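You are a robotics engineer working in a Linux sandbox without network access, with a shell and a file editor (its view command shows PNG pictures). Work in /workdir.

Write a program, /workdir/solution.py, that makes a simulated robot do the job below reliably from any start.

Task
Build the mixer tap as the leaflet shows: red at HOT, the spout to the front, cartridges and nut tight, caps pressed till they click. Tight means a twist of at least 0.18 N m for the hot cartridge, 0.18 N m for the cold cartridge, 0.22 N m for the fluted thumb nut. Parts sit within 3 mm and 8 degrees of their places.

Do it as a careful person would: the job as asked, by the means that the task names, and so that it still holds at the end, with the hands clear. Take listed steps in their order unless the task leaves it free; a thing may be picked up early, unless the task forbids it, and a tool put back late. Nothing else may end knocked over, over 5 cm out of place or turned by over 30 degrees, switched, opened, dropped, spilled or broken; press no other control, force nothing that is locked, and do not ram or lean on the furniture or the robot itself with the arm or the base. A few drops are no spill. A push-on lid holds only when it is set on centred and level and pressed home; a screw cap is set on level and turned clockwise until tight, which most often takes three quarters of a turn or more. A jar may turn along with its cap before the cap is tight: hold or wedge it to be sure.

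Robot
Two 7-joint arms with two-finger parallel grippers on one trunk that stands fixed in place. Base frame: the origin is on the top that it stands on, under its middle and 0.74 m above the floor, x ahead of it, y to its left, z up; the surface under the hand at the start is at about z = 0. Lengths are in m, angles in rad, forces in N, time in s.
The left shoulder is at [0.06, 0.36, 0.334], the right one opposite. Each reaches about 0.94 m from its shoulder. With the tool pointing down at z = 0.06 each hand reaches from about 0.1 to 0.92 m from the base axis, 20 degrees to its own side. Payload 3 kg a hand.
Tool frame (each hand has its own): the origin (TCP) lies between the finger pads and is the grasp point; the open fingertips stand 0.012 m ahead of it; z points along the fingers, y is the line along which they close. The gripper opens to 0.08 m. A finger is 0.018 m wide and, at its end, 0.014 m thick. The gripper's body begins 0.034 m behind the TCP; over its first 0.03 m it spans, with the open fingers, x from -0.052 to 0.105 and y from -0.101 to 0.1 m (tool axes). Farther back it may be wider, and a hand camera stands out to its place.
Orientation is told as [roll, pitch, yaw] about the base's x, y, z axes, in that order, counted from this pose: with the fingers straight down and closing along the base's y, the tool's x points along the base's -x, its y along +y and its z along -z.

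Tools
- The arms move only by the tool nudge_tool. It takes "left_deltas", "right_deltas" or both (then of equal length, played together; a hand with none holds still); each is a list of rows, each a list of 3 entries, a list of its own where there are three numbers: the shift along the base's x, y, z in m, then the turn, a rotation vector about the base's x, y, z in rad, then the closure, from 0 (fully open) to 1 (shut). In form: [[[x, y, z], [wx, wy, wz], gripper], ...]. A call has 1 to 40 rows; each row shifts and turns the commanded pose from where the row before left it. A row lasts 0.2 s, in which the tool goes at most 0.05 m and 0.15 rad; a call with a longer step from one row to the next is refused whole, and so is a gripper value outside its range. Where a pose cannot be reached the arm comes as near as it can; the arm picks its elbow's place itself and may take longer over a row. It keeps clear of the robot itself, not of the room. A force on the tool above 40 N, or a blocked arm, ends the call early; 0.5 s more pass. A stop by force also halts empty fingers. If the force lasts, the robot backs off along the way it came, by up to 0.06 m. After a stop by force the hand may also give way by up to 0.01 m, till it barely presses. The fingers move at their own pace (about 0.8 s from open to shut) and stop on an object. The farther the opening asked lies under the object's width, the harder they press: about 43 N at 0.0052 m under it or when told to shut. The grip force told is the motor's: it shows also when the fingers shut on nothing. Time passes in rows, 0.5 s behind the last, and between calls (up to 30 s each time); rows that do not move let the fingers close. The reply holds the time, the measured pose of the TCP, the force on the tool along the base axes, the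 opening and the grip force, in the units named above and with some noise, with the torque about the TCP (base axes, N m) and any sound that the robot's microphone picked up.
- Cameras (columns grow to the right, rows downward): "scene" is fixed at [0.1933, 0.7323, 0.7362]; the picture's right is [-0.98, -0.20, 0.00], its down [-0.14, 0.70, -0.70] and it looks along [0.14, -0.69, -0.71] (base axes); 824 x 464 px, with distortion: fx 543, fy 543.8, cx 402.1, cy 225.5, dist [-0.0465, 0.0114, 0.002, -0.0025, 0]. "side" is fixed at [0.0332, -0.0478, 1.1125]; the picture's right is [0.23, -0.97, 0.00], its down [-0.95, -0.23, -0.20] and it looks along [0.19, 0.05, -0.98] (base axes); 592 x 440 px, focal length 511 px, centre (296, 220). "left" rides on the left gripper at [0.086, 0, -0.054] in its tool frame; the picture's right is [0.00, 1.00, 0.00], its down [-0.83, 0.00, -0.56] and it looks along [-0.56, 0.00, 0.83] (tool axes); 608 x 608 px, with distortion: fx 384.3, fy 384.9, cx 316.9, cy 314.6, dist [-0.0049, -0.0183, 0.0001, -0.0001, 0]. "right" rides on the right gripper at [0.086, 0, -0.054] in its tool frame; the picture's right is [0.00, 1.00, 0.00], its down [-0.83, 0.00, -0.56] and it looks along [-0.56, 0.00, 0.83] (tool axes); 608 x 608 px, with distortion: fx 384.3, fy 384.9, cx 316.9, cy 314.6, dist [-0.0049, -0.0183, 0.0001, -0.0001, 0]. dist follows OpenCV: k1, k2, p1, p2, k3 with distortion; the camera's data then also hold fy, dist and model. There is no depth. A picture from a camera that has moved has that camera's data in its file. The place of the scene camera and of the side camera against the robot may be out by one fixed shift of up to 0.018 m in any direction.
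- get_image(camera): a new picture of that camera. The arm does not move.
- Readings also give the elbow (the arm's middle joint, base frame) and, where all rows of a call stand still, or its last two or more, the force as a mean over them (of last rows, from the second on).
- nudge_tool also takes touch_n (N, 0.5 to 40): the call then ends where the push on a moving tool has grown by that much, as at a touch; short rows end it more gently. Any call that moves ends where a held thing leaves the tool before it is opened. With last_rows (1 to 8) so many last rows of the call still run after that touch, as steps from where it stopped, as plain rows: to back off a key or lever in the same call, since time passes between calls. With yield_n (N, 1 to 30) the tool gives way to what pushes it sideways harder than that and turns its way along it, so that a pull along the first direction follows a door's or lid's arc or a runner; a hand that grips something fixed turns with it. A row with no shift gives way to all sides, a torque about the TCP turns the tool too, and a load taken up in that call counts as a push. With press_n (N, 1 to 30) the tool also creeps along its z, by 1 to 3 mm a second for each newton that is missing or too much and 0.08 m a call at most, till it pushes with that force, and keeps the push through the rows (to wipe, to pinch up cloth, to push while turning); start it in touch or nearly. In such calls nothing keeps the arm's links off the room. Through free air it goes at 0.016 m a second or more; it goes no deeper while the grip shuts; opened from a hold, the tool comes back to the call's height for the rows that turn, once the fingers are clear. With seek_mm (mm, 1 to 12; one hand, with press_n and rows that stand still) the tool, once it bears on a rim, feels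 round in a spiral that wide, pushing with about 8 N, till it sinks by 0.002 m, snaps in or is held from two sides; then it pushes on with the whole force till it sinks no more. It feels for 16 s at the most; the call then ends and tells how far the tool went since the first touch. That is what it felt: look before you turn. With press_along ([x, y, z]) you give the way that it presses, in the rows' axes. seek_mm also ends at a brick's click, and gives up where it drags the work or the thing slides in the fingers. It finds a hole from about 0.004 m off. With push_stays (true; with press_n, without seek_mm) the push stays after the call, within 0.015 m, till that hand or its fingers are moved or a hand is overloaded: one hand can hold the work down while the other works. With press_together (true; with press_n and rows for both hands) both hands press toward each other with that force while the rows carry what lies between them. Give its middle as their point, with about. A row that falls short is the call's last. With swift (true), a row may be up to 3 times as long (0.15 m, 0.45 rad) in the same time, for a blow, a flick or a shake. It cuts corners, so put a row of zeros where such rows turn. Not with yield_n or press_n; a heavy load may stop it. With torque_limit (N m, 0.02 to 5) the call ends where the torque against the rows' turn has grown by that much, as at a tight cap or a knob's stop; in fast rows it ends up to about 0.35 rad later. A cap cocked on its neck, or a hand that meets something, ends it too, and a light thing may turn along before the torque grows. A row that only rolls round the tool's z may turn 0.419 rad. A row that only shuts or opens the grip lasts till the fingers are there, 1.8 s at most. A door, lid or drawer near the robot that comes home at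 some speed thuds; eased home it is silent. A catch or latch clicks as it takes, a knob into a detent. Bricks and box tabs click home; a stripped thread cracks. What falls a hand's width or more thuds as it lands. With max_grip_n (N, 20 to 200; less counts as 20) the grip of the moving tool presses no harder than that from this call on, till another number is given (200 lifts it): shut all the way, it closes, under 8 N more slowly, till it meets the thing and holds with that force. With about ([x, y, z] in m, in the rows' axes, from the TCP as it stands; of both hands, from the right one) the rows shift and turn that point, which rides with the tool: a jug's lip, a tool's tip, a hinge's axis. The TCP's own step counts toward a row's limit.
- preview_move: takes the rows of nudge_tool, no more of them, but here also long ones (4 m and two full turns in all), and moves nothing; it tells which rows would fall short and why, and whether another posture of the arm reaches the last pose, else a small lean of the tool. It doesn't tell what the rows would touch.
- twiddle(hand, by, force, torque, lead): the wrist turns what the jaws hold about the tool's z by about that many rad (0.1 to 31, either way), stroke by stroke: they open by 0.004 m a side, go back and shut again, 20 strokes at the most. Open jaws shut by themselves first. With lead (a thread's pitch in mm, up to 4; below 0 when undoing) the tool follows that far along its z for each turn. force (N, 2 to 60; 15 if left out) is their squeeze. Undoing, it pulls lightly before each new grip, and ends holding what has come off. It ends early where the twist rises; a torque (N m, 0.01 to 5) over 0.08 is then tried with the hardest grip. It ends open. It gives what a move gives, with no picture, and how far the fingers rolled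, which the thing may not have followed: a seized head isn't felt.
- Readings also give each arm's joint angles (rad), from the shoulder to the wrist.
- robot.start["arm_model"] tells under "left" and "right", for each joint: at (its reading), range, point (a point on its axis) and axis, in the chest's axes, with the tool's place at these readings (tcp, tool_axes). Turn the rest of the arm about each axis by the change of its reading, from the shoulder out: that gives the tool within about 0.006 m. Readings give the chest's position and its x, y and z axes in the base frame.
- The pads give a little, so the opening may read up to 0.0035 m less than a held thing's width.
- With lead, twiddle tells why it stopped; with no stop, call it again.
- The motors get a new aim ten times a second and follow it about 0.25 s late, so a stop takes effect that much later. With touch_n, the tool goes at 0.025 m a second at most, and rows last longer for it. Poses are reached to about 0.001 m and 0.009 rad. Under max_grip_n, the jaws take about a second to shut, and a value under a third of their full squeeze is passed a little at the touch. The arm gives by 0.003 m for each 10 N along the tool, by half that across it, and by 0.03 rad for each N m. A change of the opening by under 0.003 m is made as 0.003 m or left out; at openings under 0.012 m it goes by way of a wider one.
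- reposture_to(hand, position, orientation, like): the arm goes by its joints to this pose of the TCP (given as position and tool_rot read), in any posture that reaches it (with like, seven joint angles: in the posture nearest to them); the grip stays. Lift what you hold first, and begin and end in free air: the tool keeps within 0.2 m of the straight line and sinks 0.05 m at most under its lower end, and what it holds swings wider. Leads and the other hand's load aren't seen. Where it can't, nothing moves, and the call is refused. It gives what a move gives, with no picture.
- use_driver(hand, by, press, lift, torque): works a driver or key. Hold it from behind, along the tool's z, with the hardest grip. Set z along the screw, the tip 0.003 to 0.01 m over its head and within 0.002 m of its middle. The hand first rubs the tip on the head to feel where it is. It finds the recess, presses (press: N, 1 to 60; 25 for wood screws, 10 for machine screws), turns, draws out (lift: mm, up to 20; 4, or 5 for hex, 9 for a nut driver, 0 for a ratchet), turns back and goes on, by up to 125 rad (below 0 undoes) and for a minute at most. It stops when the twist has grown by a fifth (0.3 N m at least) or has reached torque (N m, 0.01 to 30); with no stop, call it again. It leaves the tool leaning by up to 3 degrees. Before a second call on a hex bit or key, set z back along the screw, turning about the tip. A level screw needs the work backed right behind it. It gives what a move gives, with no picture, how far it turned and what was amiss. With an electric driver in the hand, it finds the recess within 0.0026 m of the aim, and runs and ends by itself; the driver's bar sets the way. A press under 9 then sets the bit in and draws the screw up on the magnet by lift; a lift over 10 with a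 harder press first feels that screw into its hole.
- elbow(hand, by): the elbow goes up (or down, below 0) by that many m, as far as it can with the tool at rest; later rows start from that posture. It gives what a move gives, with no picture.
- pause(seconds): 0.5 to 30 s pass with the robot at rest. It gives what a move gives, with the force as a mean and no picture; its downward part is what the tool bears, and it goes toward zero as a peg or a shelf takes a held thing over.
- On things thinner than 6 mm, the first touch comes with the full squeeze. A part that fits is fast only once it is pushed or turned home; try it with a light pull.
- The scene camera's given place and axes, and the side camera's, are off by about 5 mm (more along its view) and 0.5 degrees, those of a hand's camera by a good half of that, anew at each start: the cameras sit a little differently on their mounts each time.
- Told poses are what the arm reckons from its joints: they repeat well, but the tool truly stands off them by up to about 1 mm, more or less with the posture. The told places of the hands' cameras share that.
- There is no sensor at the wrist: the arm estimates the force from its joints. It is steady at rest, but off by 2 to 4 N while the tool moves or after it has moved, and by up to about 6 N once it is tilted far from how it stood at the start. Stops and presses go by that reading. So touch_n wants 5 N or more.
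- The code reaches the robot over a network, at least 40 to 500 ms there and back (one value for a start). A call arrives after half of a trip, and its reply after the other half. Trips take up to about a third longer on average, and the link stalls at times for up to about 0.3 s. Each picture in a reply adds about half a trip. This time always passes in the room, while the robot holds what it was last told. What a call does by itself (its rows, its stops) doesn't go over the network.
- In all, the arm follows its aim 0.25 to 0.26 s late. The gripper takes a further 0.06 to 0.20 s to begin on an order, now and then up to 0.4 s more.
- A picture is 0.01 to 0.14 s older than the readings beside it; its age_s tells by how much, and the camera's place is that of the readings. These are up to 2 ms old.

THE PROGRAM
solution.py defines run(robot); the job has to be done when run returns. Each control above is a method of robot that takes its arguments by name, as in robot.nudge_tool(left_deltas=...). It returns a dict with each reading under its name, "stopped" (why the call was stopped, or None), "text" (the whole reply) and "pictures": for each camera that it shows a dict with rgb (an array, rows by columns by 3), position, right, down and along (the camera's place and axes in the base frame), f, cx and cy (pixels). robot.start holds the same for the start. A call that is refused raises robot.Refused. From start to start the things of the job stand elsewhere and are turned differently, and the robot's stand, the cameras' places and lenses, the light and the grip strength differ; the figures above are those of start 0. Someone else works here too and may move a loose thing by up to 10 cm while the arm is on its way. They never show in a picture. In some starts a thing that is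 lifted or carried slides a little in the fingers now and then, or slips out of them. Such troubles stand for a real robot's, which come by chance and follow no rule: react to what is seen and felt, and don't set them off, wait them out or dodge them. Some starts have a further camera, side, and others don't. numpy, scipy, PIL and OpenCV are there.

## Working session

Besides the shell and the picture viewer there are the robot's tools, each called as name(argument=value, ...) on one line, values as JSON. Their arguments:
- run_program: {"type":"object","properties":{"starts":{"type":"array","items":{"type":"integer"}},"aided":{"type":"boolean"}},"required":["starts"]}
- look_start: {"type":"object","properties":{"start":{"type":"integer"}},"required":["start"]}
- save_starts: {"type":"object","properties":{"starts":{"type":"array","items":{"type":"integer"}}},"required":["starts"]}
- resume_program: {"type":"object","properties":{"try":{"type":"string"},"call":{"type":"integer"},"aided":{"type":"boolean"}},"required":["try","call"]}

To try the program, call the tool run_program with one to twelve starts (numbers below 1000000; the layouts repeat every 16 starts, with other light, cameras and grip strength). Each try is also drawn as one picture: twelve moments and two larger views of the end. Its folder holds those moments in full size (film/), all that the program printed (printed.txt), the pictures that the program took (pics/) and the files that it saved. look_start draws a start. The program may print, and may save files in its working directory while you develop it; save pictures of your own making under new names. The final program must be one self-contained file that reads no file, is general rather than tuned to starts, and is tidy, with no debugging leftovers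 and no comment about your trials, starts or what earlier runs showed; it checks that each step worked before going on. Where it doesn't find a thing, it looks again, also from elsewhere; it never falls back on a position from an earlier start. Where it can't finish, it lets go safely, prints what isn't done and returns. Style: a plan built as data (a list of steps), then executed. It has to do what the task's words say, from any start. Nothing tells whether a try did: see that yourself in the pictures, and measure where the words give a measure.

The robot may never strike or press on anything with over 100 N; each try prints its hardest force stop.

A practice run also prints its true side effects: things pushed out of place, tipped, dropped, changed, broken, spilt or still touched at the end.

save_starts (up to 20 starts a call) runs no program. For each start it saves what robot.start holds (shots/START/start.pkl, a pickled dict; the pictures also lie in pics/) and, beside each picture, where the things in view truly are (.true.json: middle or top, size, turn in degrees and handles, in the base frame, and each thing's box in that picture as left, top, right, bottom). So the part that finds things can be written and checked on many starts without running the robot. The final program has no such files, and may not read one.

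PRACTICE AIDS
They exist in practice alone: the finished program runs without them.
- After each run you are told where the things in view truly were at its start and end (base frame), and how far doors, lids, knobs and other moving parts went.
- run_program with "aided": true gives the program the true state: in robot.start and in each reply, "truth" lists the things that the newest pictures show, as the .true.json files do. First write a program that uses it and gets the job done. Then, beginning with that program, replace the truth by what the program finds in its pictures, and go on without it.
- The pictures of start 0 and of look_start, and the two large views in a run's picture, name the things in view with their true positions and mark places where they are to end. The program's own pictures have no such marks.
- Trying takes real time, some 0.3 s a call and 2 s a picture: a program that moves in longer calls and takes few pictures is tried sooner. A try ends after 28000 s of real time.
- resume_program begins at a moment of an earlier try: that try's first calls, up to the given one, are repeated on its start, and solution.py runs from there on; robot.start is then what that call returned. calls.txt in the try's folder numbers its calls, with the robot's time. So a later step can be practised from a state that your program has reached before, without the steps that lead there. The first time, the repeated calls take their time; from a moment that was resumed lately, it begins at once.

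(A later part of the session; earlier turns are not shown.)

```bash
cd /workdir; cat src/37_fallen* src/45_sift*
```

```text
# ---------------------------------------------------------------- parts that lie anyhow

@dataclass(eq=False)
class Fallen:
    """A part that does not stand on the table as it should."""
    kind: Kind
    foot: np.ndarray
    axes: np.ndarray
    score: float = 0.0

    @property
    def middle(self):
        return self.foot + self.axes @ self.kind.middle

    @property
    def tilt(self):
        return np.arccos(np.clip(self.axes[2, 2], -1, 1))

    def settled(self):
        """The same as an ordinary part, if it does stand on the table."""
        stands = self.tilt < 0.01 and self.foot[2] < 3 * MM
        return Part(self.kind, point(self.foot, 0), bearing(self.axes[:, 0])) if stands else self

    def posts(self):
        kind = self.kind
        posts = [post(at, radius, at[2] + radius) for at, radius in zip(self.foot + kind.balls()[0] @ self.axes.T, kind.balls()[1])]
        for radius, low, high in np.multiply((kind.drum, *kind.brass), MM):
            ends = self.foot + np.outer([low, high], self.axes[:, 2])
            flat = radius * np.sin(self.tilt)
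            inward = min(flat, (high - low) / 2) * self.axes[:, 2]
            posts.append(post(ends[0] + inward, radius, ends[:, 2].max() + flat, ends[1] - inward))
        return posts


def drum_outline(drum, feet, axes, origin):
    """For many poses of a drum, points round its outline as seen from the origin, and the outward way at each.

    A radius below 0 stands for a hole.
    """
    radius, low, high = np.multiply(drum, MM, dtype=np.float32)
    axis = axes[:, None, :, 2]
    middle = feet[:, None] + axis * (low + high) / 2
    sight = unit(middle - origin)
    side = unit(np.cross(axis, sight) + 1e-6)
    up, deep = np.cross(sight, side), np.cross(axis, side)
    facing = dot(axis, sight)
    cosine, sine = heading(np.r_[(np.arange(12) + 0.5) * np.pi / 6, 0, 0, np.pi, np.pi]).T[:, :, None].astype(np.float32)
    ends = np.r_[np.sign(sine[:12, 0]), -0.5, 0.5, -0.5, 0.5][:, None].astype(np.float32) * np.sign(dot(axis, up))
    points = middle + radius * (cosine * side + sine * np.sign(facing) * deep) + ends * axis * (high - low) / 2
    return points, unit((abs(facing) + 0.01) * cosine * side + sine * up)


def limb_outline(kind, feet, axes, origin):
    """The same for the limbs of a part."""
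    core, along = kind.limb_points(0, 0)
    radius = norm(kind.limb_points(1, 0)[0] - core, axis=1)[::2, None].astype(np.float32)
    core, along = (v[::2].astype(np.float32) @ axes.swapaxes(1, 2) for v in (core, along))
    aside = unit(np.cross(along, core + feet[:, None] - origin))
    return feet[:, None] + np.hstack([core + radius * aside, core - radius * aside]), np.hstack([aside, -aside])


def outlines(kind, feet, axes, origin):
    """The outlines of the pieces of a part, each with its tint."""
    origin = origin.astype(np.float32)
    drums = [kind.drum] + [(-kind.hole, *kind.drum[1:])] * bool(kind.hole)
    found = [(kind.tint, *drum_outline(drum, feet, axes, origin)) for drum in drums]
    found += [(golden, *drum_outline(drum, feet, axes, origin)) for drum in kind.brass[::2]]
    return found + ([(kind.tint, *limb_outline(kind, feet, axes, origin))] if kind.limbs else [])


def colour_fit(views, kind, feet, axes, blur):
    """For many poses of a part, how well its colours stand out along its outline, from -1 to 1."""
    total, weight = 0, 0
    for view in views:
        for tint, points, outward in outlines(kind, feet, axes, view.origin):
            on, off = (view.project(points + side * blur * outward) for side in (-1, 1))
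            seen = sample(view.unhidden, (on + off) / 2)
            total += np.sum(seen * contrast(kind, *(sample(view.tinted(tint), pixels) for pixels in (on, off))), 1)
            weight += np.sum(0.6 * seen + 0.4, 1)
    return total / weight


def rim_fit(views, kind, feet, axes):
    """For many poses of a part, how sharply the edges show that it turns to the camera, from 0 to 1."""
    rims = [(*rim, 1) for rim in kind.rims] + [(*rim, -1) for rim in kind.under or [(r, kind.height - h) for r, h in kind.rims]]
    ring = circle(20)
    radii, heights, ends = np.repeat(rims, len(ring), 0).T[..., None]
    ring, back = np.tile(ring, (len(rims), 1)), axes.swapaxes(1, 2)
    on_rims, radial = feet[:, None] + MM * (radii * ring + heights * UP) @ back, ring @ back
    total, weight = 0, 0
    for view in views:
        toward = unit(view.origin - on_rims)
        shown = (ends * dot(toward, back[:, None, 2]) > 0.15) | ((radii > 0.92 * kind.drum[0]) & (dot(toward, radial) > 0))
        edges = [(on_rims, np.cross(back[:, None, 2], radial), shown[..., 0])]
        edges += [(points, np.cross(outward, toward[:, :1]), 1) for _, points, outward in outlines(kind, feet, axes, view.origin)]
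        for points, ways, shown in edges:
            across, along, seen = edge_slopes(view, points, ways)
            sharp = np.clip(across - along, 0, None)
            total += np.sum(shown * seen * sharp / (sharp + 0.03), 1)
            weight += np.sum(shown * (0.6 * seen + 0.4), 1)
    return total / (weight + 10)


def fittest(middles, axes, scores, count, crowd, shift, spin):
    """The numbers of the best poses that differ by so much, with no more than a crowd of them at one place."""
    order, best = np.argsort(-scores), []
    while len(best) < count and len(order):
        best.append(order[0])
        apart = norm(middles[order] - middles[order[0]], axis=1)
        turned = np.sum(axes[order] * axes[order[0]], (1, 2)) < 1 + 2 * np.cos(spin)
        crowded = np.sum(norm(middles[best] - middles[order[0]], axis=1) < 0.02) >= crowd
        order = order[apart > 0.02 if crowded else (apart > shift) | turned]
    return best


def evolve(score, middles, axes, rounds, places, random):
    """Poses ever nearer to those that score best at some places: in each round the best breed others round them."""
    for parents, children, shift, spin in rounds:
        scores = np.concatenate([score(middles[i:i + 2000], axes[i:i + 2000]) for i in range(0, len(middles), 2000)])
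        best = fittest(middles, axes, scores, parents, parents / places, 2 * shift, 2 * spin)
        sizes = np.sqrt(np.arange(children) / children)[:, None]
        middles = np.vstack(middles[best, None] + shift * sizes * random.normal(size=(len(best), children, 3)))
        spins = Rotation.from_rotvec(np.vstack(spin * sizes * random.normal(size=(len(best), children, 3))))
        axes = spins.as_matrix() @ np.repeat(axes[best], children, 0)
        middles, axes = middles.astype(np.float32), axes.astype(np.float32)
    return middles, axes, scores[best]


# ---------------------------------------------------------------- finding a part that fell

class Ground:
    """How high the known things stand round a place: what a part that fell there may lie on."""

    def __init__(self, room, near, reach):
        self.area = area = Area(near[:2], reach, 1.5 * MM)
        self.heights = np.zeros(area.xy.shape[:2], np.float32)
        for *ends, radius, top in sorted(room.posts(), key=lambda solid: solid[5]):
            cells = np.rint((np.reshape(ends, (2, 2)) - area.xy[0, 0]) / area.step).astype(int)[:, ::-1].tolist()
            cv2.line(self.heights, *cells, float(top), int(2 * (radius - 2.5 * MM) / area.step))
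        points = area.points(0.0)[..., None, :]
        self.open = (room.gap_to_furniture(points) > 0) & (gap_to_posts(points, trunk_posts(room.shoulders)) > 0)

    def clearance(self, kind, feet, axes):
        """For many poses of a part, how far it is above what is under it."""
        core, hull = (kind.hull(share).astype(np.float32) @ axes.swapaxes(1, 2) + feet[:, None] for share in (0.75, 1))
        return np.minimum((core[..., 2] - self.area.value_at(self.heights, core[..., :2])).min(1), hull[..., 2].min(1))

    def tinted_places(self, views, kind):
        """The places round which all views that show them have much of a part's colour; the more, the less known."""
        size, shares = int(2 * kind.drum[0] * MM / self.area.step), []
        for view in views:
            pixels = view.project(self.area.points(self.heights + min(kind.drum[0], kind.height / 2) * MM))
            values, seen = sample(view.tinted(kind.tint), pixels), sample(view.unhidden, pixels)
            if seen.any():
                standing_out = contrast(kind, values, np.median(values[seen > 0])) > 0.7
                shares.append(np.where(seen > 0, cv2.blur(standing_out * seen, (size, size)), 2))
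        least = np.min(shares + [np.full(self.heights.shape, 2)], 0)
        return self.area.xy[self.open & (least > 0.1) & (least < 2)]

    def strew(self, kind, places, random):
        """Middles and axes of a part as it might have come to rest at each place."""
        count = len(places)
        tilts = random.choice([0, np.pi / 2, np.pi, np.nan], count, p=[0.15, 0.25, 0.05, 0.55])
        tilts = np.where(np.isnan(tilts), random.triangular(0, 0.4, np.pi, count), tilts) * random.choice([-1, 1], count)
        spins = random.normal(0, 0.2 if kind.limbs == 1 else np.pi, count)  # a long limb lies nearly level
        axes = Rotation.from_euler('zxz', np.c_[spins, tilts, random.uniform(-np.pi, np.pi, count)]).as_matrix()
        middles, axes = np.c_[places, np.zeros(count)].astype(np.float32), axes.astype(np.float32)
        middles[:, 2] -= self.clearance(kind, middles - apply(axes, kind.middle), axes)
        return middles, axes


def pose_score(views, kind, ground, blur, edges):
    """A function that tells how well poses of a part, by their middles and axes, fit the views and the ground."""
    blur *= np.clip(min(kind.drum[0], kind.height) / 4, 1.8, 5) * MM

    def score(middles, axes):
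        feet, axes = (middles - apply(axes, kind.middle)).astype(np.float32), axes.astype(np.float32)
        clear = ground.clearance(kind, feet, axes) / MM
        sunk, upright = -clear - (12 if kind.brass else 2), axes[:, 2, 2]
        unlikely = 0.03 * np.clip(np.maximum(sunk, clear - 8), 0, 30) + 0.04 * (upright < -0.6)
        unlikely += 0.15 * (kind.height < 0.5 * kind.radius) * (abs(upright) < 0.4)
        return 0.5 * colour_fit(views, kind, feet, axes, blur) + (edges and rim_fit(views, kind, feet, axes)) - unlikely
    return score


def locate(views, kind, ground):
    """The likeliest poses of a part that lies anyhow on the ground, the best first."""
    random = np.random.default_rng(len(views))
    places = ground.tinted_places(views, kind)
    if not len(places):
        return []
    strewn = [ground.strew(kind, random.choice(places, 5000), random) for _ in range(min(16, len(places) // 100 + 2))]
    middles, axes = (np.vstack(some) for some in zip(*strewn))
    middles, axes, _ = evolve(pose_score(views, kind, ground, 1, False), middles, axes,
                              [(200, 50, 3 * MM, 0.25), (90, 60, 2 * MM, 0.15)], 6, random)
    middles, axes, scores = evolve(pose_score(views, kind, ground, 0.7, True), middles, axes,
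                                   [(40, 60, 1.5 * MM, 0.12), (20, 60, MM, 0.08), (4, 1, MM, 0)], 4, random)
    return [Fallen(kind, middle - some @ kind.middle, some, score) for middle, some, score in zip(middles, axes, scores)]


def inspect(views, guess, ground):
    """The pose of a part, fitted to close views, from a guess that may have it the wrong way round."""
    kind, random = guess.kind, np.random.default_rng(len(views))
    middles, axes = ground.strew(kind, guess.middle[:2] + random.normal(0, 4 * MM, (8000, 2)), random)
    flipped = guess.axes @ Rotation.from_euler('zx', grid(np.arange(8) * np.pi / 4, [0, np.pi])).as_matrix()
    middles, axes = np.vstack([middles, np.tile(guess.middle, (16, 1))]), np.vstack([axes, flipped])
    middles, axes, _ = evolve(pose_score(views, kind, ground, 1, False), middles, axes, [(100, 50, 2 * MM, 0.15)], 1, random)
    rounds = [(50, 60, MM, 0.1), (24, 80, 0.7 * MM, 0.06), (10, 100, 0.4 * MM, 0.04), (4, 100, 0.2 * MM, 0.02), (1, 1, MM, 0)]
    score = pose_score(views, kind, ground, 0.6, True)
    (middle,), (axes,), (best,) = evolve(score, middles, axes, rounds, 1, random)
    if axes[2, 2] < 0 and not kind.under:
        axes = axes @ turn([1, 0, 0], np.pi)
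    if axes[2, 2] > 0.85:
        yaw = bearing(axes[:, 0])
        shift, level = search(lambda offsets: score(middle + offsets[:, :3], turn(UP, yaw + offsets[:, 3])),
                              [2 * MM, 2 * MM, 4 * MM, 0.05 * bool(kind.limbs)], [MM, MM, MM, 0.05])
        if level > best - 0.04:
            middle, axes = middle + shift[:3], turn(UP, yaw + shift[3])
    return Fallen(kind, middle - axes @ kind.middle, axes)
```

```bash
cd /workdir; cat src/40_room*
```

```text
# ---------------------------------------------------------------- keeping clear

def finger_boxes(opening):
    """Boxes (x, x, y, y, z, z in the tool frame) that enclose the two fingers."""
    sections = ((9, 14, -10, 12), (11, 24, -20, -10), (12, 34, -34, -20))
    return [(-half * MM, half * MM, *sorted((side * opening / 2, side * (opening / 2 + thick * MM))),
             back * MM, front * MM) for side in (1, -1) for half, thick, back, front in sections]


HAND_BOXES = MM * np.array([
    (-21, 21, -101, 101, -50, -34), (-30, 30, -101, 101, -100, -48), (-52, -20, -30, 30, -110, -55),
    (70, 106, -25, 25, -95, -38), (20, 80, -12, 12, -110, -60), (-46, 46, -46, 46, -165, -100)])


def box_surface(box, spacing):
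    lines = [np.linspace(low, high, int(np.ceil((high - low) / spacing)) + 1) for low, high in np.reshape(box, (3, 2))]
    points = grid(*lines)
    return points[np.any((points == points[0]) | (points == points[-1]), 1)]


@lru_cache(None)
def hand_surface(opening, spacing):
    """Points on the outside of the hand, in the tool frame."""
    boxes = [(box, 0.7 * spacing) for box in finger_boxes(opening)] + [(HAND_BOXES[0], spacing)]
    boxes += [(box, 1.6 * spacing) for box in HAND_BOXES[1:]]
    return np.vstack([box_surface(*box) for box in boxes])


def hand_at(pose, opening):
    return hand_surface(round(opening, 3), 6 * MM) @ pose.axes.T + pose.at


def post(xy, radius, top, end=None):
    """An upright solid on the table, round or drawn out to a second point, as one row of numbers."""
    return [*xy[:2], *(xy if end is None else end)[:2], radius, top]


def offsets_from_posts(points, posts):
    """How far points (..., n, 3) lie beside and above each of some solids (m, 6)."""
    posts = np.reshape(posts, (-1, 6))
    way = posts[:, 2:4] - posts[:, :2]
    dx, dy = points[..., :1] - posts[:, 0], points[..., 1:2] - posts[:, 1]
    share = np.clip((dx * way[:, 0] + dy * way[:, 1]) / (np.sum(way ** 2, 1) + 1e-12), 0, 1)
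    return np.hypot(dx - share * way[:, 0], dy - share * way[:, 1]) - posts[:, 4], points[..., 2:] - posts[:, 5]


def gap_to_posts(points, posts):
    """The least distance between points and solids; below 0 where they overlap."""
    aside, above = offsets_from_posts(points, posts)
    return np.where((aside > 0) & (above > 0), np.hypot(aside, above), np.maximum(aside, above)).min((-1, -2), initial=1)


def trunk_posts(shoulders):
    """The parts of the robot that stand fixed on the table: the pole, its mount and the arms' feet."""
    posts = [post((-0.01, 0), 0.035, 2.0), post((-0.04, 0), 0.05, 0.1, (0.002, 0))]
    for x, y, _ in shoulders:
        posts += [post((x, y), 0.075, 0.3), post((x, y), 0.09, 0.125), post((x, y), 0.1, 0.07, (x - 0.1, y))]
    return posts


@dataclass
class Room:
    """What is known of the table and of everything on it."""
    sides: tuple
    leaflet: np.ndarray
    shoulders: list = field(default_factory=list)
    board: Board = None
    parts: list = field(default_factory=list)
    racks: list = field(default_factory=list)
    fitted: dict = field(default_factory=dict)
    mirages: list = field(default_factory=list)
    doubtful: list = field(default_factory=list)
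    lost_near: np.ndarray = None
    fell_near: np.ndarray = None

    def settle_round(self, board):
        self.board = board
        self.sides = (min(board.xy[1] - 0.7, -0.5), max(board.xy[1] + 0.7, 0.5))
        self.leaflet = board.xy + [[0.13, -0.6], [0.13, 0.6]]

    def posts(self, without=()):
        things = self.parts + self.racks + list(self.fitted.values())
        return [solid for thing in things + [self.board] * bool(self.board) if thing not in without for solid in thing.posts()]

    def discounted(self, views, kind, share):
        """Views in which to look for a part of this kind: known things count by that share, its like not at all."""
        things = self.parts + list(self.fitted.values())
        labels = [post(ends[0], LABEL_HALF[0] + MM, LABEL_AT[2], ends[1]) for ends in
                  (self.board.place(np.multiply(LABEL_AT, [1, side, 1]) + [[0, -0.018, 0], [0, 0.018, 0]]) for side in (1, -1))]
        known = labels + self.board.posts()[3:] + [solid for thing in things + self.mirages for solid in thing.posts()]
        like = [solid for thing in things if thing.kind is kind for solid in thing.posts()]
        return [view.veiled(known, share).veiled(like, 0) for view in views]

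    def gap_to_furniture(self, points):
        """The least distance of points from the walls and from the leaflet on its stand."""
        x, y, z = np.moveaxis(points, -1, 0)
        walls = np.minimum(np.minimum(y - self.sides[0], self.sides[1] - y), 0.83 - x)
        length = norm(self.leaflet[1] - self.leaflet[0])
        way, (dx, dy) = (self.leaflet[1] - self.leaflet[0]) / length, np.moveaxis(points[..., :2] - self.leaflet[0], -1, 0)
        along, before = dx * way[0] + dy * way[1], dy * way[0] - dx * way[1]
        face = (before - 0.004) * np.sin(LEAFLET_SLOPE) + z * np.cos(LEAFLET_SLOPE)
        beside = np.maximum(-along, along - length) - 0.01
        return np.minimum(walls, np.maximum(np.maximum(face, beside), z - LEAFLET_TOP)).min(-1)

    def gap(self, points, without=()):
        posts = np.reshape(self.posts(without), (-1, 6))
        low, high = (f(points.reshape(-1, 3), 0) for f in (np.min, np.max))
        near = np.all((posts[:, :2] > low[:2] - 0.3) & (posts[:, :2] < high[:2] + 0.3), 1) & (posts[:, 5] > low[2] - 0.04)
        return np.minimum(np.minimum(gap_to_posts(points, posts[near]), self.gap_to_furniture(points)), 0.04)

    def heights_over(self, points, margin):
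        """For sets of points (k, n, 3), how far each set is above the table and the things within a margin of it."""
        posts = np.array(self.posts())
        near = offsets_from_posts(points.mean(1), posts)[0] < 0.18
        offsets = (offsets_from_posts(some, posts[which]) for some, which in zip(points, near))
        return np.minimum([above[aside < margin].min(initial=1) for aside, above in offsets], points[..., 2].min(1))

    def open_table(self, area):
        """Where in an area the bare table lies, off the board, the leaflet and the robot."""
        points = area.points(0.0)[..., None, :]
        on_board = abs((points[..., 0, :] - point(self.board.xy, 0)) @ turn(UP, self.board.yaw))[..., :2] < BOARD_HALF
        return (~on_board.all(-1) & (self.gap_to_furniture(points) > 0) & (points[..., 0, 0] > -0.03)
                & (gap_to_posts(points, trunk_posts(self.shoulders)) > -0.01))

    def take_stock(self, views, area, wanted):
        """Adds the wanted parts that the views show in an area, and finds the racks there anew."""
        coarse = Area(area.xy.mean((0, 1)), np.ptp(area.xy, (0, 1)) / 2, 3 * MM)
        covered = face_map(views, coarse, KINDS['flange'], 0.0)[1].astype(np.float32)
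        racks = find_racks(views, coarse, self.open_table(coarse))
        if len(racks) < 2:
            racks += [old for old in self.racks if coarse.value_at(covered, old.xy) < 0.5
                      and all(norm(old.xy - new.xy) > 0.12 for new in racks)]
        self.racks = racks
        allowed, found = self.open_table(area), []
        for kind in (kind for kind in wanted if len(self.of_kind(kind)) < wanted[kind]):
            found += candidates(views, area, kind, 0.0, allowed)
            if kind.racked:
                found += [part for part in candidates(views, area, kind, kind.racked * MM, allowed)
                          if any(rack.holds(part.foot) for rack in racks)]
        for part in sorted(found, key=self.likelihood, reverse=True):
            taken = any(norm((part.foot - other.foot)[:2]) < (part.kind.radius + other.kind.radius - 5) * MM
                        for other in self.parts + [seen for seen in self.mirages if seen.kind is part.kind])
            if self.likelihood(part) > 0.72 and not taken and len(self.of_kind(part.kind)) < wanted[part.kind]:
                part.yaw += sum(rack.yaw for rack in racks if rack.holds(part.foot))
                self.parts.append(part)

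    def likelihood(self, part):
        """A find's score, weighed by where it lies and by how much of the part was checked."""
        on_rack = gap_to_posts(part.foot[None] * [1, 1, 0], [s for rack in self.racks for s in rack.posts()]) < 0
        if part.foot[2] > 0:
            return part.score + 0.15
        return 0.0 if on_rack else part.score + 0.12 * bool(part.kind.limbs) - 0.1 * bool(part.kind.racked)

    def of_kind(self, kind):
        return [part for part in self.parts if part.kind is kind]
```

```bash
cd /workdir; cat src/50_arm*
```

```text
# ---------------------------------------------------------------- the arms

class Link:
    """The robot, with its latest readings and the sounds it has heard."""

    def __init__(self, robot):
        self.robot = robot
        self.readings = robot.start
        self.sounds = []

    def call(self, name, **arguments):
        try:
            reply = getattr(self.robot, name)(**arguments)
        except self.robot.Refused as refusal:
            raise Trouble(f'{name} was refused: {refusal}') from refusal
        if 'left_position' in reply:
            self.readings = reply
            self.sounds += [line for line in reply['text'].splitlines() if line.startswith('heard')]
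        return reply


class Arm:
    """One arm: where it is told to be, what it holds, and its moves."""

    def __init__(self, link, room, side):
        start = link.robot.start
        self.link, self.room, self.side = link, room, side
        self.chain = Chain(start['arm_model'][side], np.array(start['chest position']), start['chest axes'])
        self.other = None
        self.mount = np.zeros(6)
        self.board = None
        self.hold = None
        self.way = None
        self.rests = {}
        self.opening = FULL_OPENING
        self.take_measured_pose()

    def read(self, name):
        return np.array(self.link.readings[f'{self.side}_{name}'])

    def measured_axes(self):
        return Rotation.from_euler('xyz', self.read('tool_rot')).as_matrix() @ FINGERS_DOWN

    def take_measured_pose(self):
        _, lean, yaw = self.read('tool_rot')
        self.pose = Pose(self.read('position'), yaw, lean)
        self.axes = self.measured_axes()

    def foot_height(self):
        return self.hold.foot_at(self.read('position'), self.measured_axes())[2]

    def bearing_to(self, xy):
        return bearing(xy[:2] - self.chain.shoulder[:2])

    # -- what is clear

    def gap_to_robot(self, hand, links, other_joints):
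        """The least distance from the fixed parts of the robot, its shoulders and its other arm."""
        trunk = trunk_posts(self.room.shoulders)
        tcp, axes, _, _ = self.other.chain.forward(other_joints)
        others = np.vstack([self.other.chain.links(other_joints),
                            tcp + np.array([[0, 0.05, -0.05], [0, -0.05, -0.05]]) @ axes.T])
        return np.min([
            gap_to_posts(hand, trunk),
            gap_to_posts(links[..., 6:, :], trunk[:2]) - LINK_RADIUS,
            norm(hand[..., None, :] - links[..., None, :5, :], axis=-1).min((-1, -2)) - LINK_RADIUS,
            norm(hand[..., None, :] - others, axis=-1).min((-1, -2)) - LINK_RADIUS - 0.025,
            norm(links[..., None, :] - others, axis=-1).min((-1, -2)) - 2 * LINK_RADIUS - 0.025], 0)

    def gap_of_wrist(self, joints):
        """For each posture, how far the wrist keeps above the table and from the things on it."""
        wrist = self.chain.links(joints)[..., -6:-1, :]
        return np.minimum(gap_to_posts(wrist, self.room.posts()), wrist[..., 2].min(-1)) - LINK_RADIUS

    def gaps(self, joints, other_joints=None):
        """For each posture, how far the arm and its load keep from the room and from the robot."""
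        tcp, axes, _, _ = self.chain.forward(joints)
        surface = np.vstack([hand_surface(0.06, 0.022)] + ([self.hold.surface] if self.hold else []))
        hand = surface @ axes.swapaxes(-1, -2) + tcp[..., None, :]
        links = self.chain.links(joints)
        room = np.min([self.room.gap(hand), hand[..., 2].min(-1), self.gap_of_wrist(joints),
                       self.room.gap_to_furniture(links[..., 3:, :]) - LINK_RADIUS], 0)
        return room, self.gap_to_robot(hand, links, self.other.read('joint angles') if other_joints is None else other_joints)

    def posture(self, pose):
        """The easiest posture with the elbow up that reaches a pose, and its strain; (None, inf) without one."""
        joints = self.chain.inverse(pose)
        if len(joints):
            links = self.chain.links(joints)
            free = (links[:, 7, 2] > 0.38) & (abs(joints[:, 2]) < 0.8) & (abs(joints[:, 4]) < 1.5)
            free &= self.room.gap_to_furniture(links[:, 3:]) > LINK_RADIUS + 0.01
            strain = np.where(free, self.chain.strain(joints), np.inf)
            if strain.min() < 6:
                return joints[strain.argmin()], strain.min()
        return None, np.inf

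    # -- straight moves

    def row(self, shift=(0, 0, 0), spin=(0, 0, 0)):
        return [[float(v) for v in shift], [float(v) for v in spin], float(1 - self.opening / FULL_OPENING)]

    def rows(self, start, axes, goal, step):
        shift, spin = difference(start, axes, goal)
        count = int(max(1, np.ceil(norm(shift) / step), np.ceil(norm(spin) / 0.14)))
        return [self.row(shift / count, spin / count)] * count

    def nudge(self, rows, **options):
        return self.move('nudge_tool', **{f'{self.side}_deltas': rows}, **options)

    def move(self, name, **arguments):
        """Makes one call that moves this arm, and notes where a stop has left it."""
        reply = self.link.call(name, **arguments)
        if 'now the measured one' in reply['text']:
            self.take_measured_pose()
        if self.hold and (self.read('grip_force') < 8 or self.read('width') < self.hold.narrowest()):
            self.take_measured_pose()
            name, self.hold, self.room.fell_near = self.hold.kind.name, None, self.pose.at
            raise Dropped(f'the {name} slipped out of the {self.side} hand')
        return reply

    def can_glide(self, *poses):
        starts = [(self.pose.at, self.axes)] + [(pose.at, pose.axes) for pose in poses]
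        rows = [self.row(*difference(*start, goal)) for start, goal in zip(starts, poses)]
        return 'fall short' not in self.link.call('preview_move', **{f'{self.side}_deltas': rows})['text']

    def glide(self, goal, step=0.04, **options):
        """Goes to a pose in a straight line. False where a touch or a limit ended the move early."""
        start = self.pose
        way = goal.at - start.at
        rows = self.rows(start.at, self.axes, goal, max(step, norm(way) / 39))
        reply = self.nudge(rows, **options)
        if "on the row's line" in reply['text']:
            share = (self.read('position') - start.at) @ way / (way @ way)
            self.pose = Pose(start.at + share * way, start.yaw + share * wrap(goal.yaw - start.yaw),
                             start.lean + share * (goal.lean - start.lean))
        elif reply['stopped'] or 'out of reach' in reply['text']:
            self.take_measured_pose()
            return False
        else:
            self.pose = goal
        self.axes = self.pose.axes
        return self.pose is goal

    def feel(self, goal, force=6, step=3 * MM):
        """Goes gently to a pose until it meets that force. True where it got there."""
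        return self.glide(goal, step, touch_n=force)

    def set_opening(self, opening, grip=200):
        if opening != self.opening:
            self.opening = opening
            self.nudge([self.row()], max_grip_n=grip)

    def leave(self):
        """Goes up into free air, by the way that it came down if it is still on it."""
        way, self.way = self.way, None
        if way:
            self.glide(self.pose.level(max(self.pose.at[2], min(way.gate.at[2], way.pose.at[2] + LOOK_HEIGHT))), 0.02)
            self.glide(replace(way.gate, yaw=self.pose.yaw, lean=self.pose.lean))
        elif self.pose.at[2] < TRAVEL_HEIGHT - 2 * MM:
            self.glide(self.pose.level(TRAVEL_HEIGHT), 0.02)

    # -- carrying

    def low_ways(self, goal):
        """Chains of poses to over a goal, each only as high as the hand and its load need; the lowest first."""
        here, line, spin = self.pose, (goal.at - self.pose.at)[:2], wrap(goal.yaw - self.pose.yaw)
        surface = np.vstack([hand_surface(round(float(self.read('width')), 2), 0.013), self.hold.surface])
        ways = []
        for bow, spin in product((0, -0.06, 0.06, -0.13, 0.13), (spin, spin - 2 * np.pi * np.sign(spin))):
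            shares = np.linspace(0, 1, int(np.clip(max((norm(line) + abs(bow)) / 0.015, abs(spin) / 0.12), 6, 36)))
            xy = here.at[:2] + np.outer(shares, line) + np.outer(np.sin(np.pi * shares ** 1.5), bow * heading(bearing(line) + np.pi / 2))
            yaws, leans = here.yaw + shares * spin, here.lean + shares * (goal.lean - here.lean)
            points = surface @ attitude(yaws, leans).swapaxes(1, 2) + np.c_[xy, 0 * shares][:, None]
            needed = maximum_filter(CARRY_GAP - self.room.heights_over(points, CARRY_GAP), 3)
            covered = np.r_[0, np.cumsum(norm(np.diff(xy, axis=0), axis=1))] + 0.05 * abs(spin) * shares
            z = np.max(needed - 2 * abs(covered - covered[:, None]), 1)
            z[0], z[-1] = max(z[0], here.at[2]), max(z[-1], goal.at[2])
            ways.append((z.mean() * covered[-1], [Pose(*entry) for entry in zip(np.c_[xy, z], yaws, leans)]))
        return [poses for _, poses in sorted(ways, key=lambda way: way[0])]

    def can_follow(self, poses):
        """Whether the arm can follow a chain of poses with ease, clear of the robot and the furniture."""
        postures, strains = zip(*(self.posture(poses[i]) for i in np.linspace(0, len(poses) - 1, 9).astype(int)))
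        if max(strains) > min(6, max(2, strains[0] + 0.7, strains[-1] + 0.7)):
            return False
        postures = np.array(postures)
        if abs(np.diff(postures, axis=0)).max() > 1.3:
            return False
        between = np.linspace(postures[:-1], postures[1:], 4, axis=1).reshape(-1, 7)
        hands = np.array([hand_surface(0.06, 0.022) @ pose.axes.T + pose.at for pose in poses])
        return all(gap.min() > min(0.015, gap[0] - MM, gap[-1] - MM)
                   for gap in (self.gaps(between)[1], self.room.gap_to_furniture(hands)))

    def carry(self, *goals):
        """Carries the load slowly and low to a pose, from which the arm reaches the further ones. False without a move."""
        for poses in islice(filter(self.can_follow, self.low_ways(goals[0])), 3):
            if self.can_glide(*poses, *goals):
                starts = [(self.pose.at, self.axes)] + [(pose.at, pose.axes) for pose in poses]
                rows = [row for start, pose in zip(starts, poses + [goals[0]]) for row in self.rows(*start, pose, 0.02)]
                self.way = None
                for first in range(0, len(rows), 40):
                    reply = self.nudge(rows[first:first + 40])
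                    if reply['stopped'] or 'out of reach' in reply['text']:
                        self.take_measured_pose()
                        if 'left the tool' in reply['text']:  # it only gave in the grip, and is still held
                            return self.carry(*goals)
                        raise Trouble(f'the {self.side} arm was stopped on its way')
                self.pose, self.axes = goals[0], goals[0].axes
                return True
        return False

    # -- moves through free air

    def routes(self, goal):
        """Lists of poses that end at the goal, the more direct ones first."""
        here = self.pose
        middle = Pose((here.at + goal.at) / 2, here.yaw + wrap(goal.yaw - here.yaw) / 2, (here.lean + goal.lean) / 2)
        yield [goal]
        for rise in (0.03, 0.1):
            yield [middle.moved(rise * UP), goal]
        outward = self.bearing_to(middle.at)
        ahead = Pose(point(self.chain.shoulder[:2] + 0.42 * heading(outward), 0.32), outward)
        high_here, high_goal = (pose.level(max(pose.at[2], 0.32)) for pose in (here, goal))
        yield from ([ahead, goal], [high_here, high_goal, goal], [high_here, ahead, goal], [ahead, high_goal, goal],
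                    [high_here, ahead, high_goal, goal], [self.rest_pose(), goal])

    def checked(self, route):
        """The postures along a route if it is clear all the way, else None."""
        postures = [self.read('joint angles')] + [self.posture(pose)[0] for pose in route]
        if any(joints is None for joints in postures):
            return None
        for start, end in zip(postures, postures[1:]):
            for gap, wanted in zip(self.gaps(np.linspace(start, end, 25)), (0.015, 0.025)):
                if gap.min() < min(wanted, gap[0] - MM, gap[-1] - MM):
                    return None
        return postures[1:]

    def travel(self, goal):
        """Goes through free air to a pose, by the first route that is clear and that the arm accepts."""
        for attempt in range(4):
            for route in list(self.routes(goal))[attempt:]:
                postures = self.checked(route)
                if postures and all(self.swing(*leg) for leg in zip(route, postures)):
                    return
                if postures:
                    break
        raise Trouble(f'the {self.side} arm finds no clear way')

    def swing(self, pose, joints):
        """Goes to a pose by the joints, or in a straight line where the arm refuses that. False without a move."""
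        try:
            reply = self.move('reposture_to', hand=self.side, position=pose.at.tolist(), like=joints.tolist(),
                              orientation=[0.0, float(pose.lean), float(wrap(pose.yaw))])
        except Dropped:
            raise
        except Trouble:
            near = abs(joints - self.read('joint angles')).max() < 1.2
            return near and self.can_glide(pose) and self.glide(pose)
        if reply['stopped']:
            raise Trouble(f'the {self.side} arm was stopped on its way')
        self.pose, self.axes = pose, pose.axes
        return True

    def rest_pose(self):
        """High up, and turned away from the other arm as far as there is room."""
        shoulder = self.chain.shoulder
        room = min(abs(side - shoulder[1]) for side in self.room.sides if side * shoulder[1] > 0)
        yaw = np.sign(shoulder[1]) * np.arcsin(np.clip((room - 0.2) / 0.38, 0, 0.7))
        return Pose(shoulder + point(0.38 * heading(yaw), 0.32), yaw)

    def resting_joints(self):
        pose = self.rest_pose()
        if pose.yaw not in self.rests:
            self.rests[pose.yaw] = self.posture(pose)[0]
        return self.rests[pose.yaw]

    def rest(self):
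        if norm(self.pose.at - self.rest_pose().at) > 0.02:
            self.travel(self.rest_pose())

    # -- looking

    def look(self):
        picture = self.link.call('get_image', camera=self.side)['pictures'][self.side]
        return View(picture, self.mount, float(self.read('width')))

    def viewpoint(self, target, distance, turns, leans):
        """The easiest of these attitudes from which the camera can be aimed at a point, or None."""
        best, least = None, np.inf
        for rank, (yaw, lean) in enumerate(grid(self.bearing_to(target) + np.array(turns), leans)):
            if 0.15 * rank < least:
                pose = Pose(target - attitude(yaw, lean) @ (CAMERA_AT + distance * CAMERA_ALONG), yaw, lean)
                joints, strain = self.posture(pose)
                if strain + 0.15 * rank < least and min(self.gaps(joints)) > 0.025:
                    best, least = pose, strain + 0.15 * rank
        return best

    def look_at(self, target, distance, yaw=0.0, leans=STRAIGHT_DOWN):
        """A list with one view of a point, or an empty one where the camera cannot be brought there."""
        self.other.rest()
        pose = self.viewpoint(target, distance, yaw + np.array([0, -0.3, 0.3, -0.7, 0.7]), leans)
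        if pose is None:
            return []
        try:
            self.travel(pose)
        except Trouble:
            return []
        return [self.look()]
```

```bash
cd /workdir; cat src/60_grasp*
```

```text
# ---------------------------------------------------------------- choosing how to take and to set down

@dataclass(frozen=True)
class Hold:
    """How a part sits between the jaws."""
    kind: Kind
    foot: np.ndarray    # in the tool frame
    lean: float         # the lean of the tool at which the part is upright, or as nearly so as it can be set down
    twist: float        # the part's yaw less the tool's
    across: float       # its size between the jaws
    surface: np.ndarray  # points on it, in the tool frame
    loose: bool = False  # only good for putting it aside

    def pose(self, foot, yaw):
        """The pose of the tool that has the part upright at this place with this yaw."""
        return Pose(foot - attitude(yaw - self.twist, self.lean) @ self.foot, yaw - self.twist, self.lean)

    def foot_at(self, tcp, axes):
        return tcp + axes @ self.foot

    def openings(self):
        return [min(0.078, self.across + 2 * clear * MM) for clear in (10, 4)]

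    def narrowest(self):
        return 0.6 * min(self.across, self.kind.width * MM)

    def fits(self, width):
        """Whether the jaws are as far apart as they should be in this hold."""
        if self.loose:
            return self.narrowest() < width < self.across + 4 * MM
        return -3 < width / MM - self.kind.width < (4.5 if self.kind.flats else 3)


def upright_holds(part, loose):
    """The ways to take an upright part, each as a cost, a pose and a hold; those with the fingers straight down first."""
    kind = part.kind
    by_spokes, between_spokes = kind.limbs > 1 and loose, kind.limbs > 1 and not loose
    count = 4 if kind.limbs and not loose else kind.flats or (12 if kind.limbs == 1 else 24)
    across = 62 * MM if by_spokes else 2 * kind.radius * MM
    for lean in LEANS:
        sine, cosine = np.sin(lean), np.cos(lean)
        tips = max(kind.tips, 1.8 - part.foot[2] / MM)
        if between_spokes and lean:
            if lean < 0.5:
                continue  # the fingertips would wedge on a spoke; leaned farther, their corners fit between two
            tips = 5.5
        foot = -MM * np.array([max(0, 12 * sine - 9 * cosine), 0, tips + 12 * cosine + 9 * sine]) @ attitude(0, lean)
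        for twist in (np.arange(count) + 0.5 * (kind.limbs and not by_spokes)) * 2 * np.pi / count:
            hold = Hold(kind, foot, lean, twist, across, kind.footprint(twist) @ attitude(0, lean) + foot, by_spokes)
            yield 2.5 * lean, hold.pose(part.foot, part.yaw), hold


def contact_points(part, jaws):
    """The points at which jaws that close along this line meet a part, and its size between them."""
    kind = part.kind
    points = np.vstack([MM * (radius * circle(48) + z * UP) for radius, low, high in (kind.drum, *kind.brass)
                        for z in np.linspace(low, high, 8)]) @ part.axes.T + part.foot
    along = points @ jaws
    touching = (along > along.max() - 0.5 * MM) | (along < along.min() + 0.5 * MM)
    return points[touching], 62 * MM if kind.limbs > 1 else np.ptp(along)


def set_down(part, pose, across):
    """The hold in which a fallen part, taken at this pose, comes nearest to upright on the table; and the tilt it keeps."""
    surface = (part.foot + part.kind.hull() @ part.axes.T - pose.at) @ pose.axes
    axes = pose.axes.T @ part.axes
    hand = hand_surface(0.06, 0.022)
    best = None
    for lean in (pose.lean, *np.arange(STEEP_LEANS[0], STEEP_LEANS[-1] + 0.01, 0.05)):
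        turned = attitude(0, lean)
        lowest = (surface @ turned[2]).min()
        tilt = np.arccos(np.clip(turned[2] @ axes[:, 2], -1, 1))
        if best is None or (tilt < best[1] - 0.04 and (hand @ turned[2]).min() > lowest - 2 * MM):
            foot = point(turned @ pose.axes.T @ (part.middle - pose.at), lowest) @ turned
            best = Hold(part.kind, foot, lean, bearing(turned @ axes[:, 0]), across, surface, True), tilt
    return best


def fallen_holds(part, room):
    """The ways to take a fallen part: across its axis, so that leaning the hand stands it up, or else by its ends."""
    count = 12 if part.tilt < 0.2 else 2 if abs(part.tilt - np.pi / 2) > 0.4 or part.kind.brass else 4
    aim = part.middle + 3 * MM * part.axes[:, 2]
    found = []
    for yaw, lean in grid(bearing(part.axes[:, 2]) + np.arange(count) * 2 * np.pi / count, STEEP_LEANS):
        axes = attitude(yaw, lean)
        contacts, across = contact_points(part, axes[:, 1])
        places = part.middle + grid(span(0.024, 1.5 * MM), [0], span(0.024, 1.5 * MM)) @ axes.T
        x, _, z = np.moveaxis((contacts - places[:, None]) @ axes, -1, 0)
        covered = np.mean((abs(x) < 8 * MM) & (abs(z - MM) < 10 * MM), 1)
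        costs = 2 * (1 - covered / covered.max()) + 20 * norm(places - aim, axis=1)
        costs, places = (values[covered > 0.25 * covered.max()] for values in (costs, places))
        hands = hand_surface(round(min(0.078, across + 0.014), 3), 0.012) @ axes.T + places[:, None]
        gaps = np.minimum(room.gap(hands), hands[..., 2].min(1))
        costs += np.where(gaps > 1.5 * MM, np.clip(1 - gaps / (4 * MM), 0, 1), np.inf)
        if costs.min() < np.inf:
            pose = Pose(places[costs.argmin()], yaw, lean)
            hold, tilt = set_down(part, pose, across)
            found.append((costs.min() + abs(lean) + 0.5 * abs(hold.lean) + 6 * max(0, tilt - 0.05), pose, hold))
    return sorted(found, key=lambda entry: entry[0])


def passed_round(part):
    """What the open jaws need not be checked against, since they pass round it."""
    return [] if part.kind.limbs or isinstance(part, Fallen) else [part]


@dataclass(frozen=True)
class Approach:
    """A way down to a pose: the arm, the pose, the place in free air from which it comes, and the jaws' opening."""
    arm: Arm
    pose: Pose
    gate: Pose
    opening: float
    joints: np.ndarray
    cost: float


def approach(arm, pose, openings, without=(), above=0.0):
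    """The way straight down to a pose from at least that far above it, or None where there is none."""
    if hand_at(pose, openings[0])[:, 2].min() < 0.8 * MM:
        return None
    for penalty, opening in enumerate(openings):
        gap = arm.room.gap(hand_at(pose, opening), without)
        if gap > 3 * MM:
            break
    joints, strain = arm.posture(pose) if gap > 0.8 * MM else (None, 0)
    if joints is None:
        return None
    resting = arm.other.resting_joints()
    robot_gap = arm.gaps(joints, resting)[1]
    if arm.gap_of_wrist(joints) < 0:
        return None
    for out in (0, 0.04, 0.08) if robot_gap > -0.01 else ():
        gate = pose.level(max(TRAVEL_HEIGHT, pose.at[2] + above)).moved(point(out * heading(arm.bearing_to(pose.at)), 0))
        high, high_strain = arm.posture(gate)
        if high is not None and abs(high - joints).max() < 1 and min(arm.gaps(high, resting)) > 0.018:
            tight = np.clip(1 - gap / 0.006, 0, 1) + 3 * np.clip(1 - robot_gap / 0.03, 0, 2)
            return Approach(arm, pose, gate, opening, joints, (strain + high_strain) / 2 + tight + 0.3 * penalty + 10 * out)
    return None


@dataclass(frozen=True)
class Goal:
    """Where a part is to go. Heights are those of its foot."""
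    spot: Callable      # its place on the table or the board, as a given arm finds it
    entry: float        # the top of what it has to pass over
    caught: float       # the highest at which it may be let go
    home: float
    yaws: np.ndarray
    push: float = 0     # the force that it needs to stay

    def foot(self, arm, z):
        return point(self.spot(arm), z)


def cheapest(approaches, extra):
    """The approach with the least cost, with an extra cost added to each; or None."""
    return min(filter(None, approaches), key=lambda way: way.cost + extra(way), default=None)


def delivery(arm, hold, goal, refused):
    """The best way to bring a held part to its goal, as low as the hand can go; or None."""
    for z in np.linspace(goal.home, goal.caught - 0.7 * MM, 4):
        poses = [hold.pose(goal.foot(arm, z), yaw) for yaw in goal.yaws]
        best = cheapest((approach(arm, pose, hold.openings()[1:], above=goal.entry + 0.025 - z)
                         for pose in poses if not like_any(arm, pose, refused)),
                        lambda way: 0.1 * abs(way.joints[6] - arm.read('joint angles')[6]))
        if best:
            return replace(best, cost=best.cost + 0.3 * (z - goal.home) / (goal.caught - goal.home))
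    return None


def like_any(arm, pose, refused):
    return any(old.arm is arm and norm(old.pose.at - pose.at) < 0.02 and abs(old.pose.lean - pose.lean) < 0.1
               and abs(wrap(old.pose.yaw - pose.yaw)) < 0.4 for old in refused)


def choose_grasp(arms, part, goal, refused):
    """The best approach and hold by which a part can be taken and, if there is a goal, brought to it."""
    @lru_cache(None)
    def delivery_cost(arm, lean, twist):
        found = delivery(arm, replace(hold, twist=twist), goal, refused)
        return found.cost if found else np.inf

    best, least = (None, None), np.inf
    period = part.kind.limbs and 2 * np.pi / part.kind.limbs
    holds = fallen_holds(part, arms[0].room) if isinstance(part, Fallen) else upright_holds(part, loose=goal is None)
    for own_cost, pose, hold in holds:
        for switching, arm in enumerate(arms):
            cost = own_cost + 0.4 * switching
            if cost < least and not like_any(arm, pose, refused):
                found = approach(arm, pose, hold.openings(), passed_round(part))
                if found and cost + found.cost < least:
                    twist = round(wrap(hold.twist, period), 3) if period else 0
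                    cost += found.cost + (delivery_cost(arm, hold.lean, twist) if goal else 0)
                    if cost < least:
                        best, least = (found, hold), cost
    return best
```

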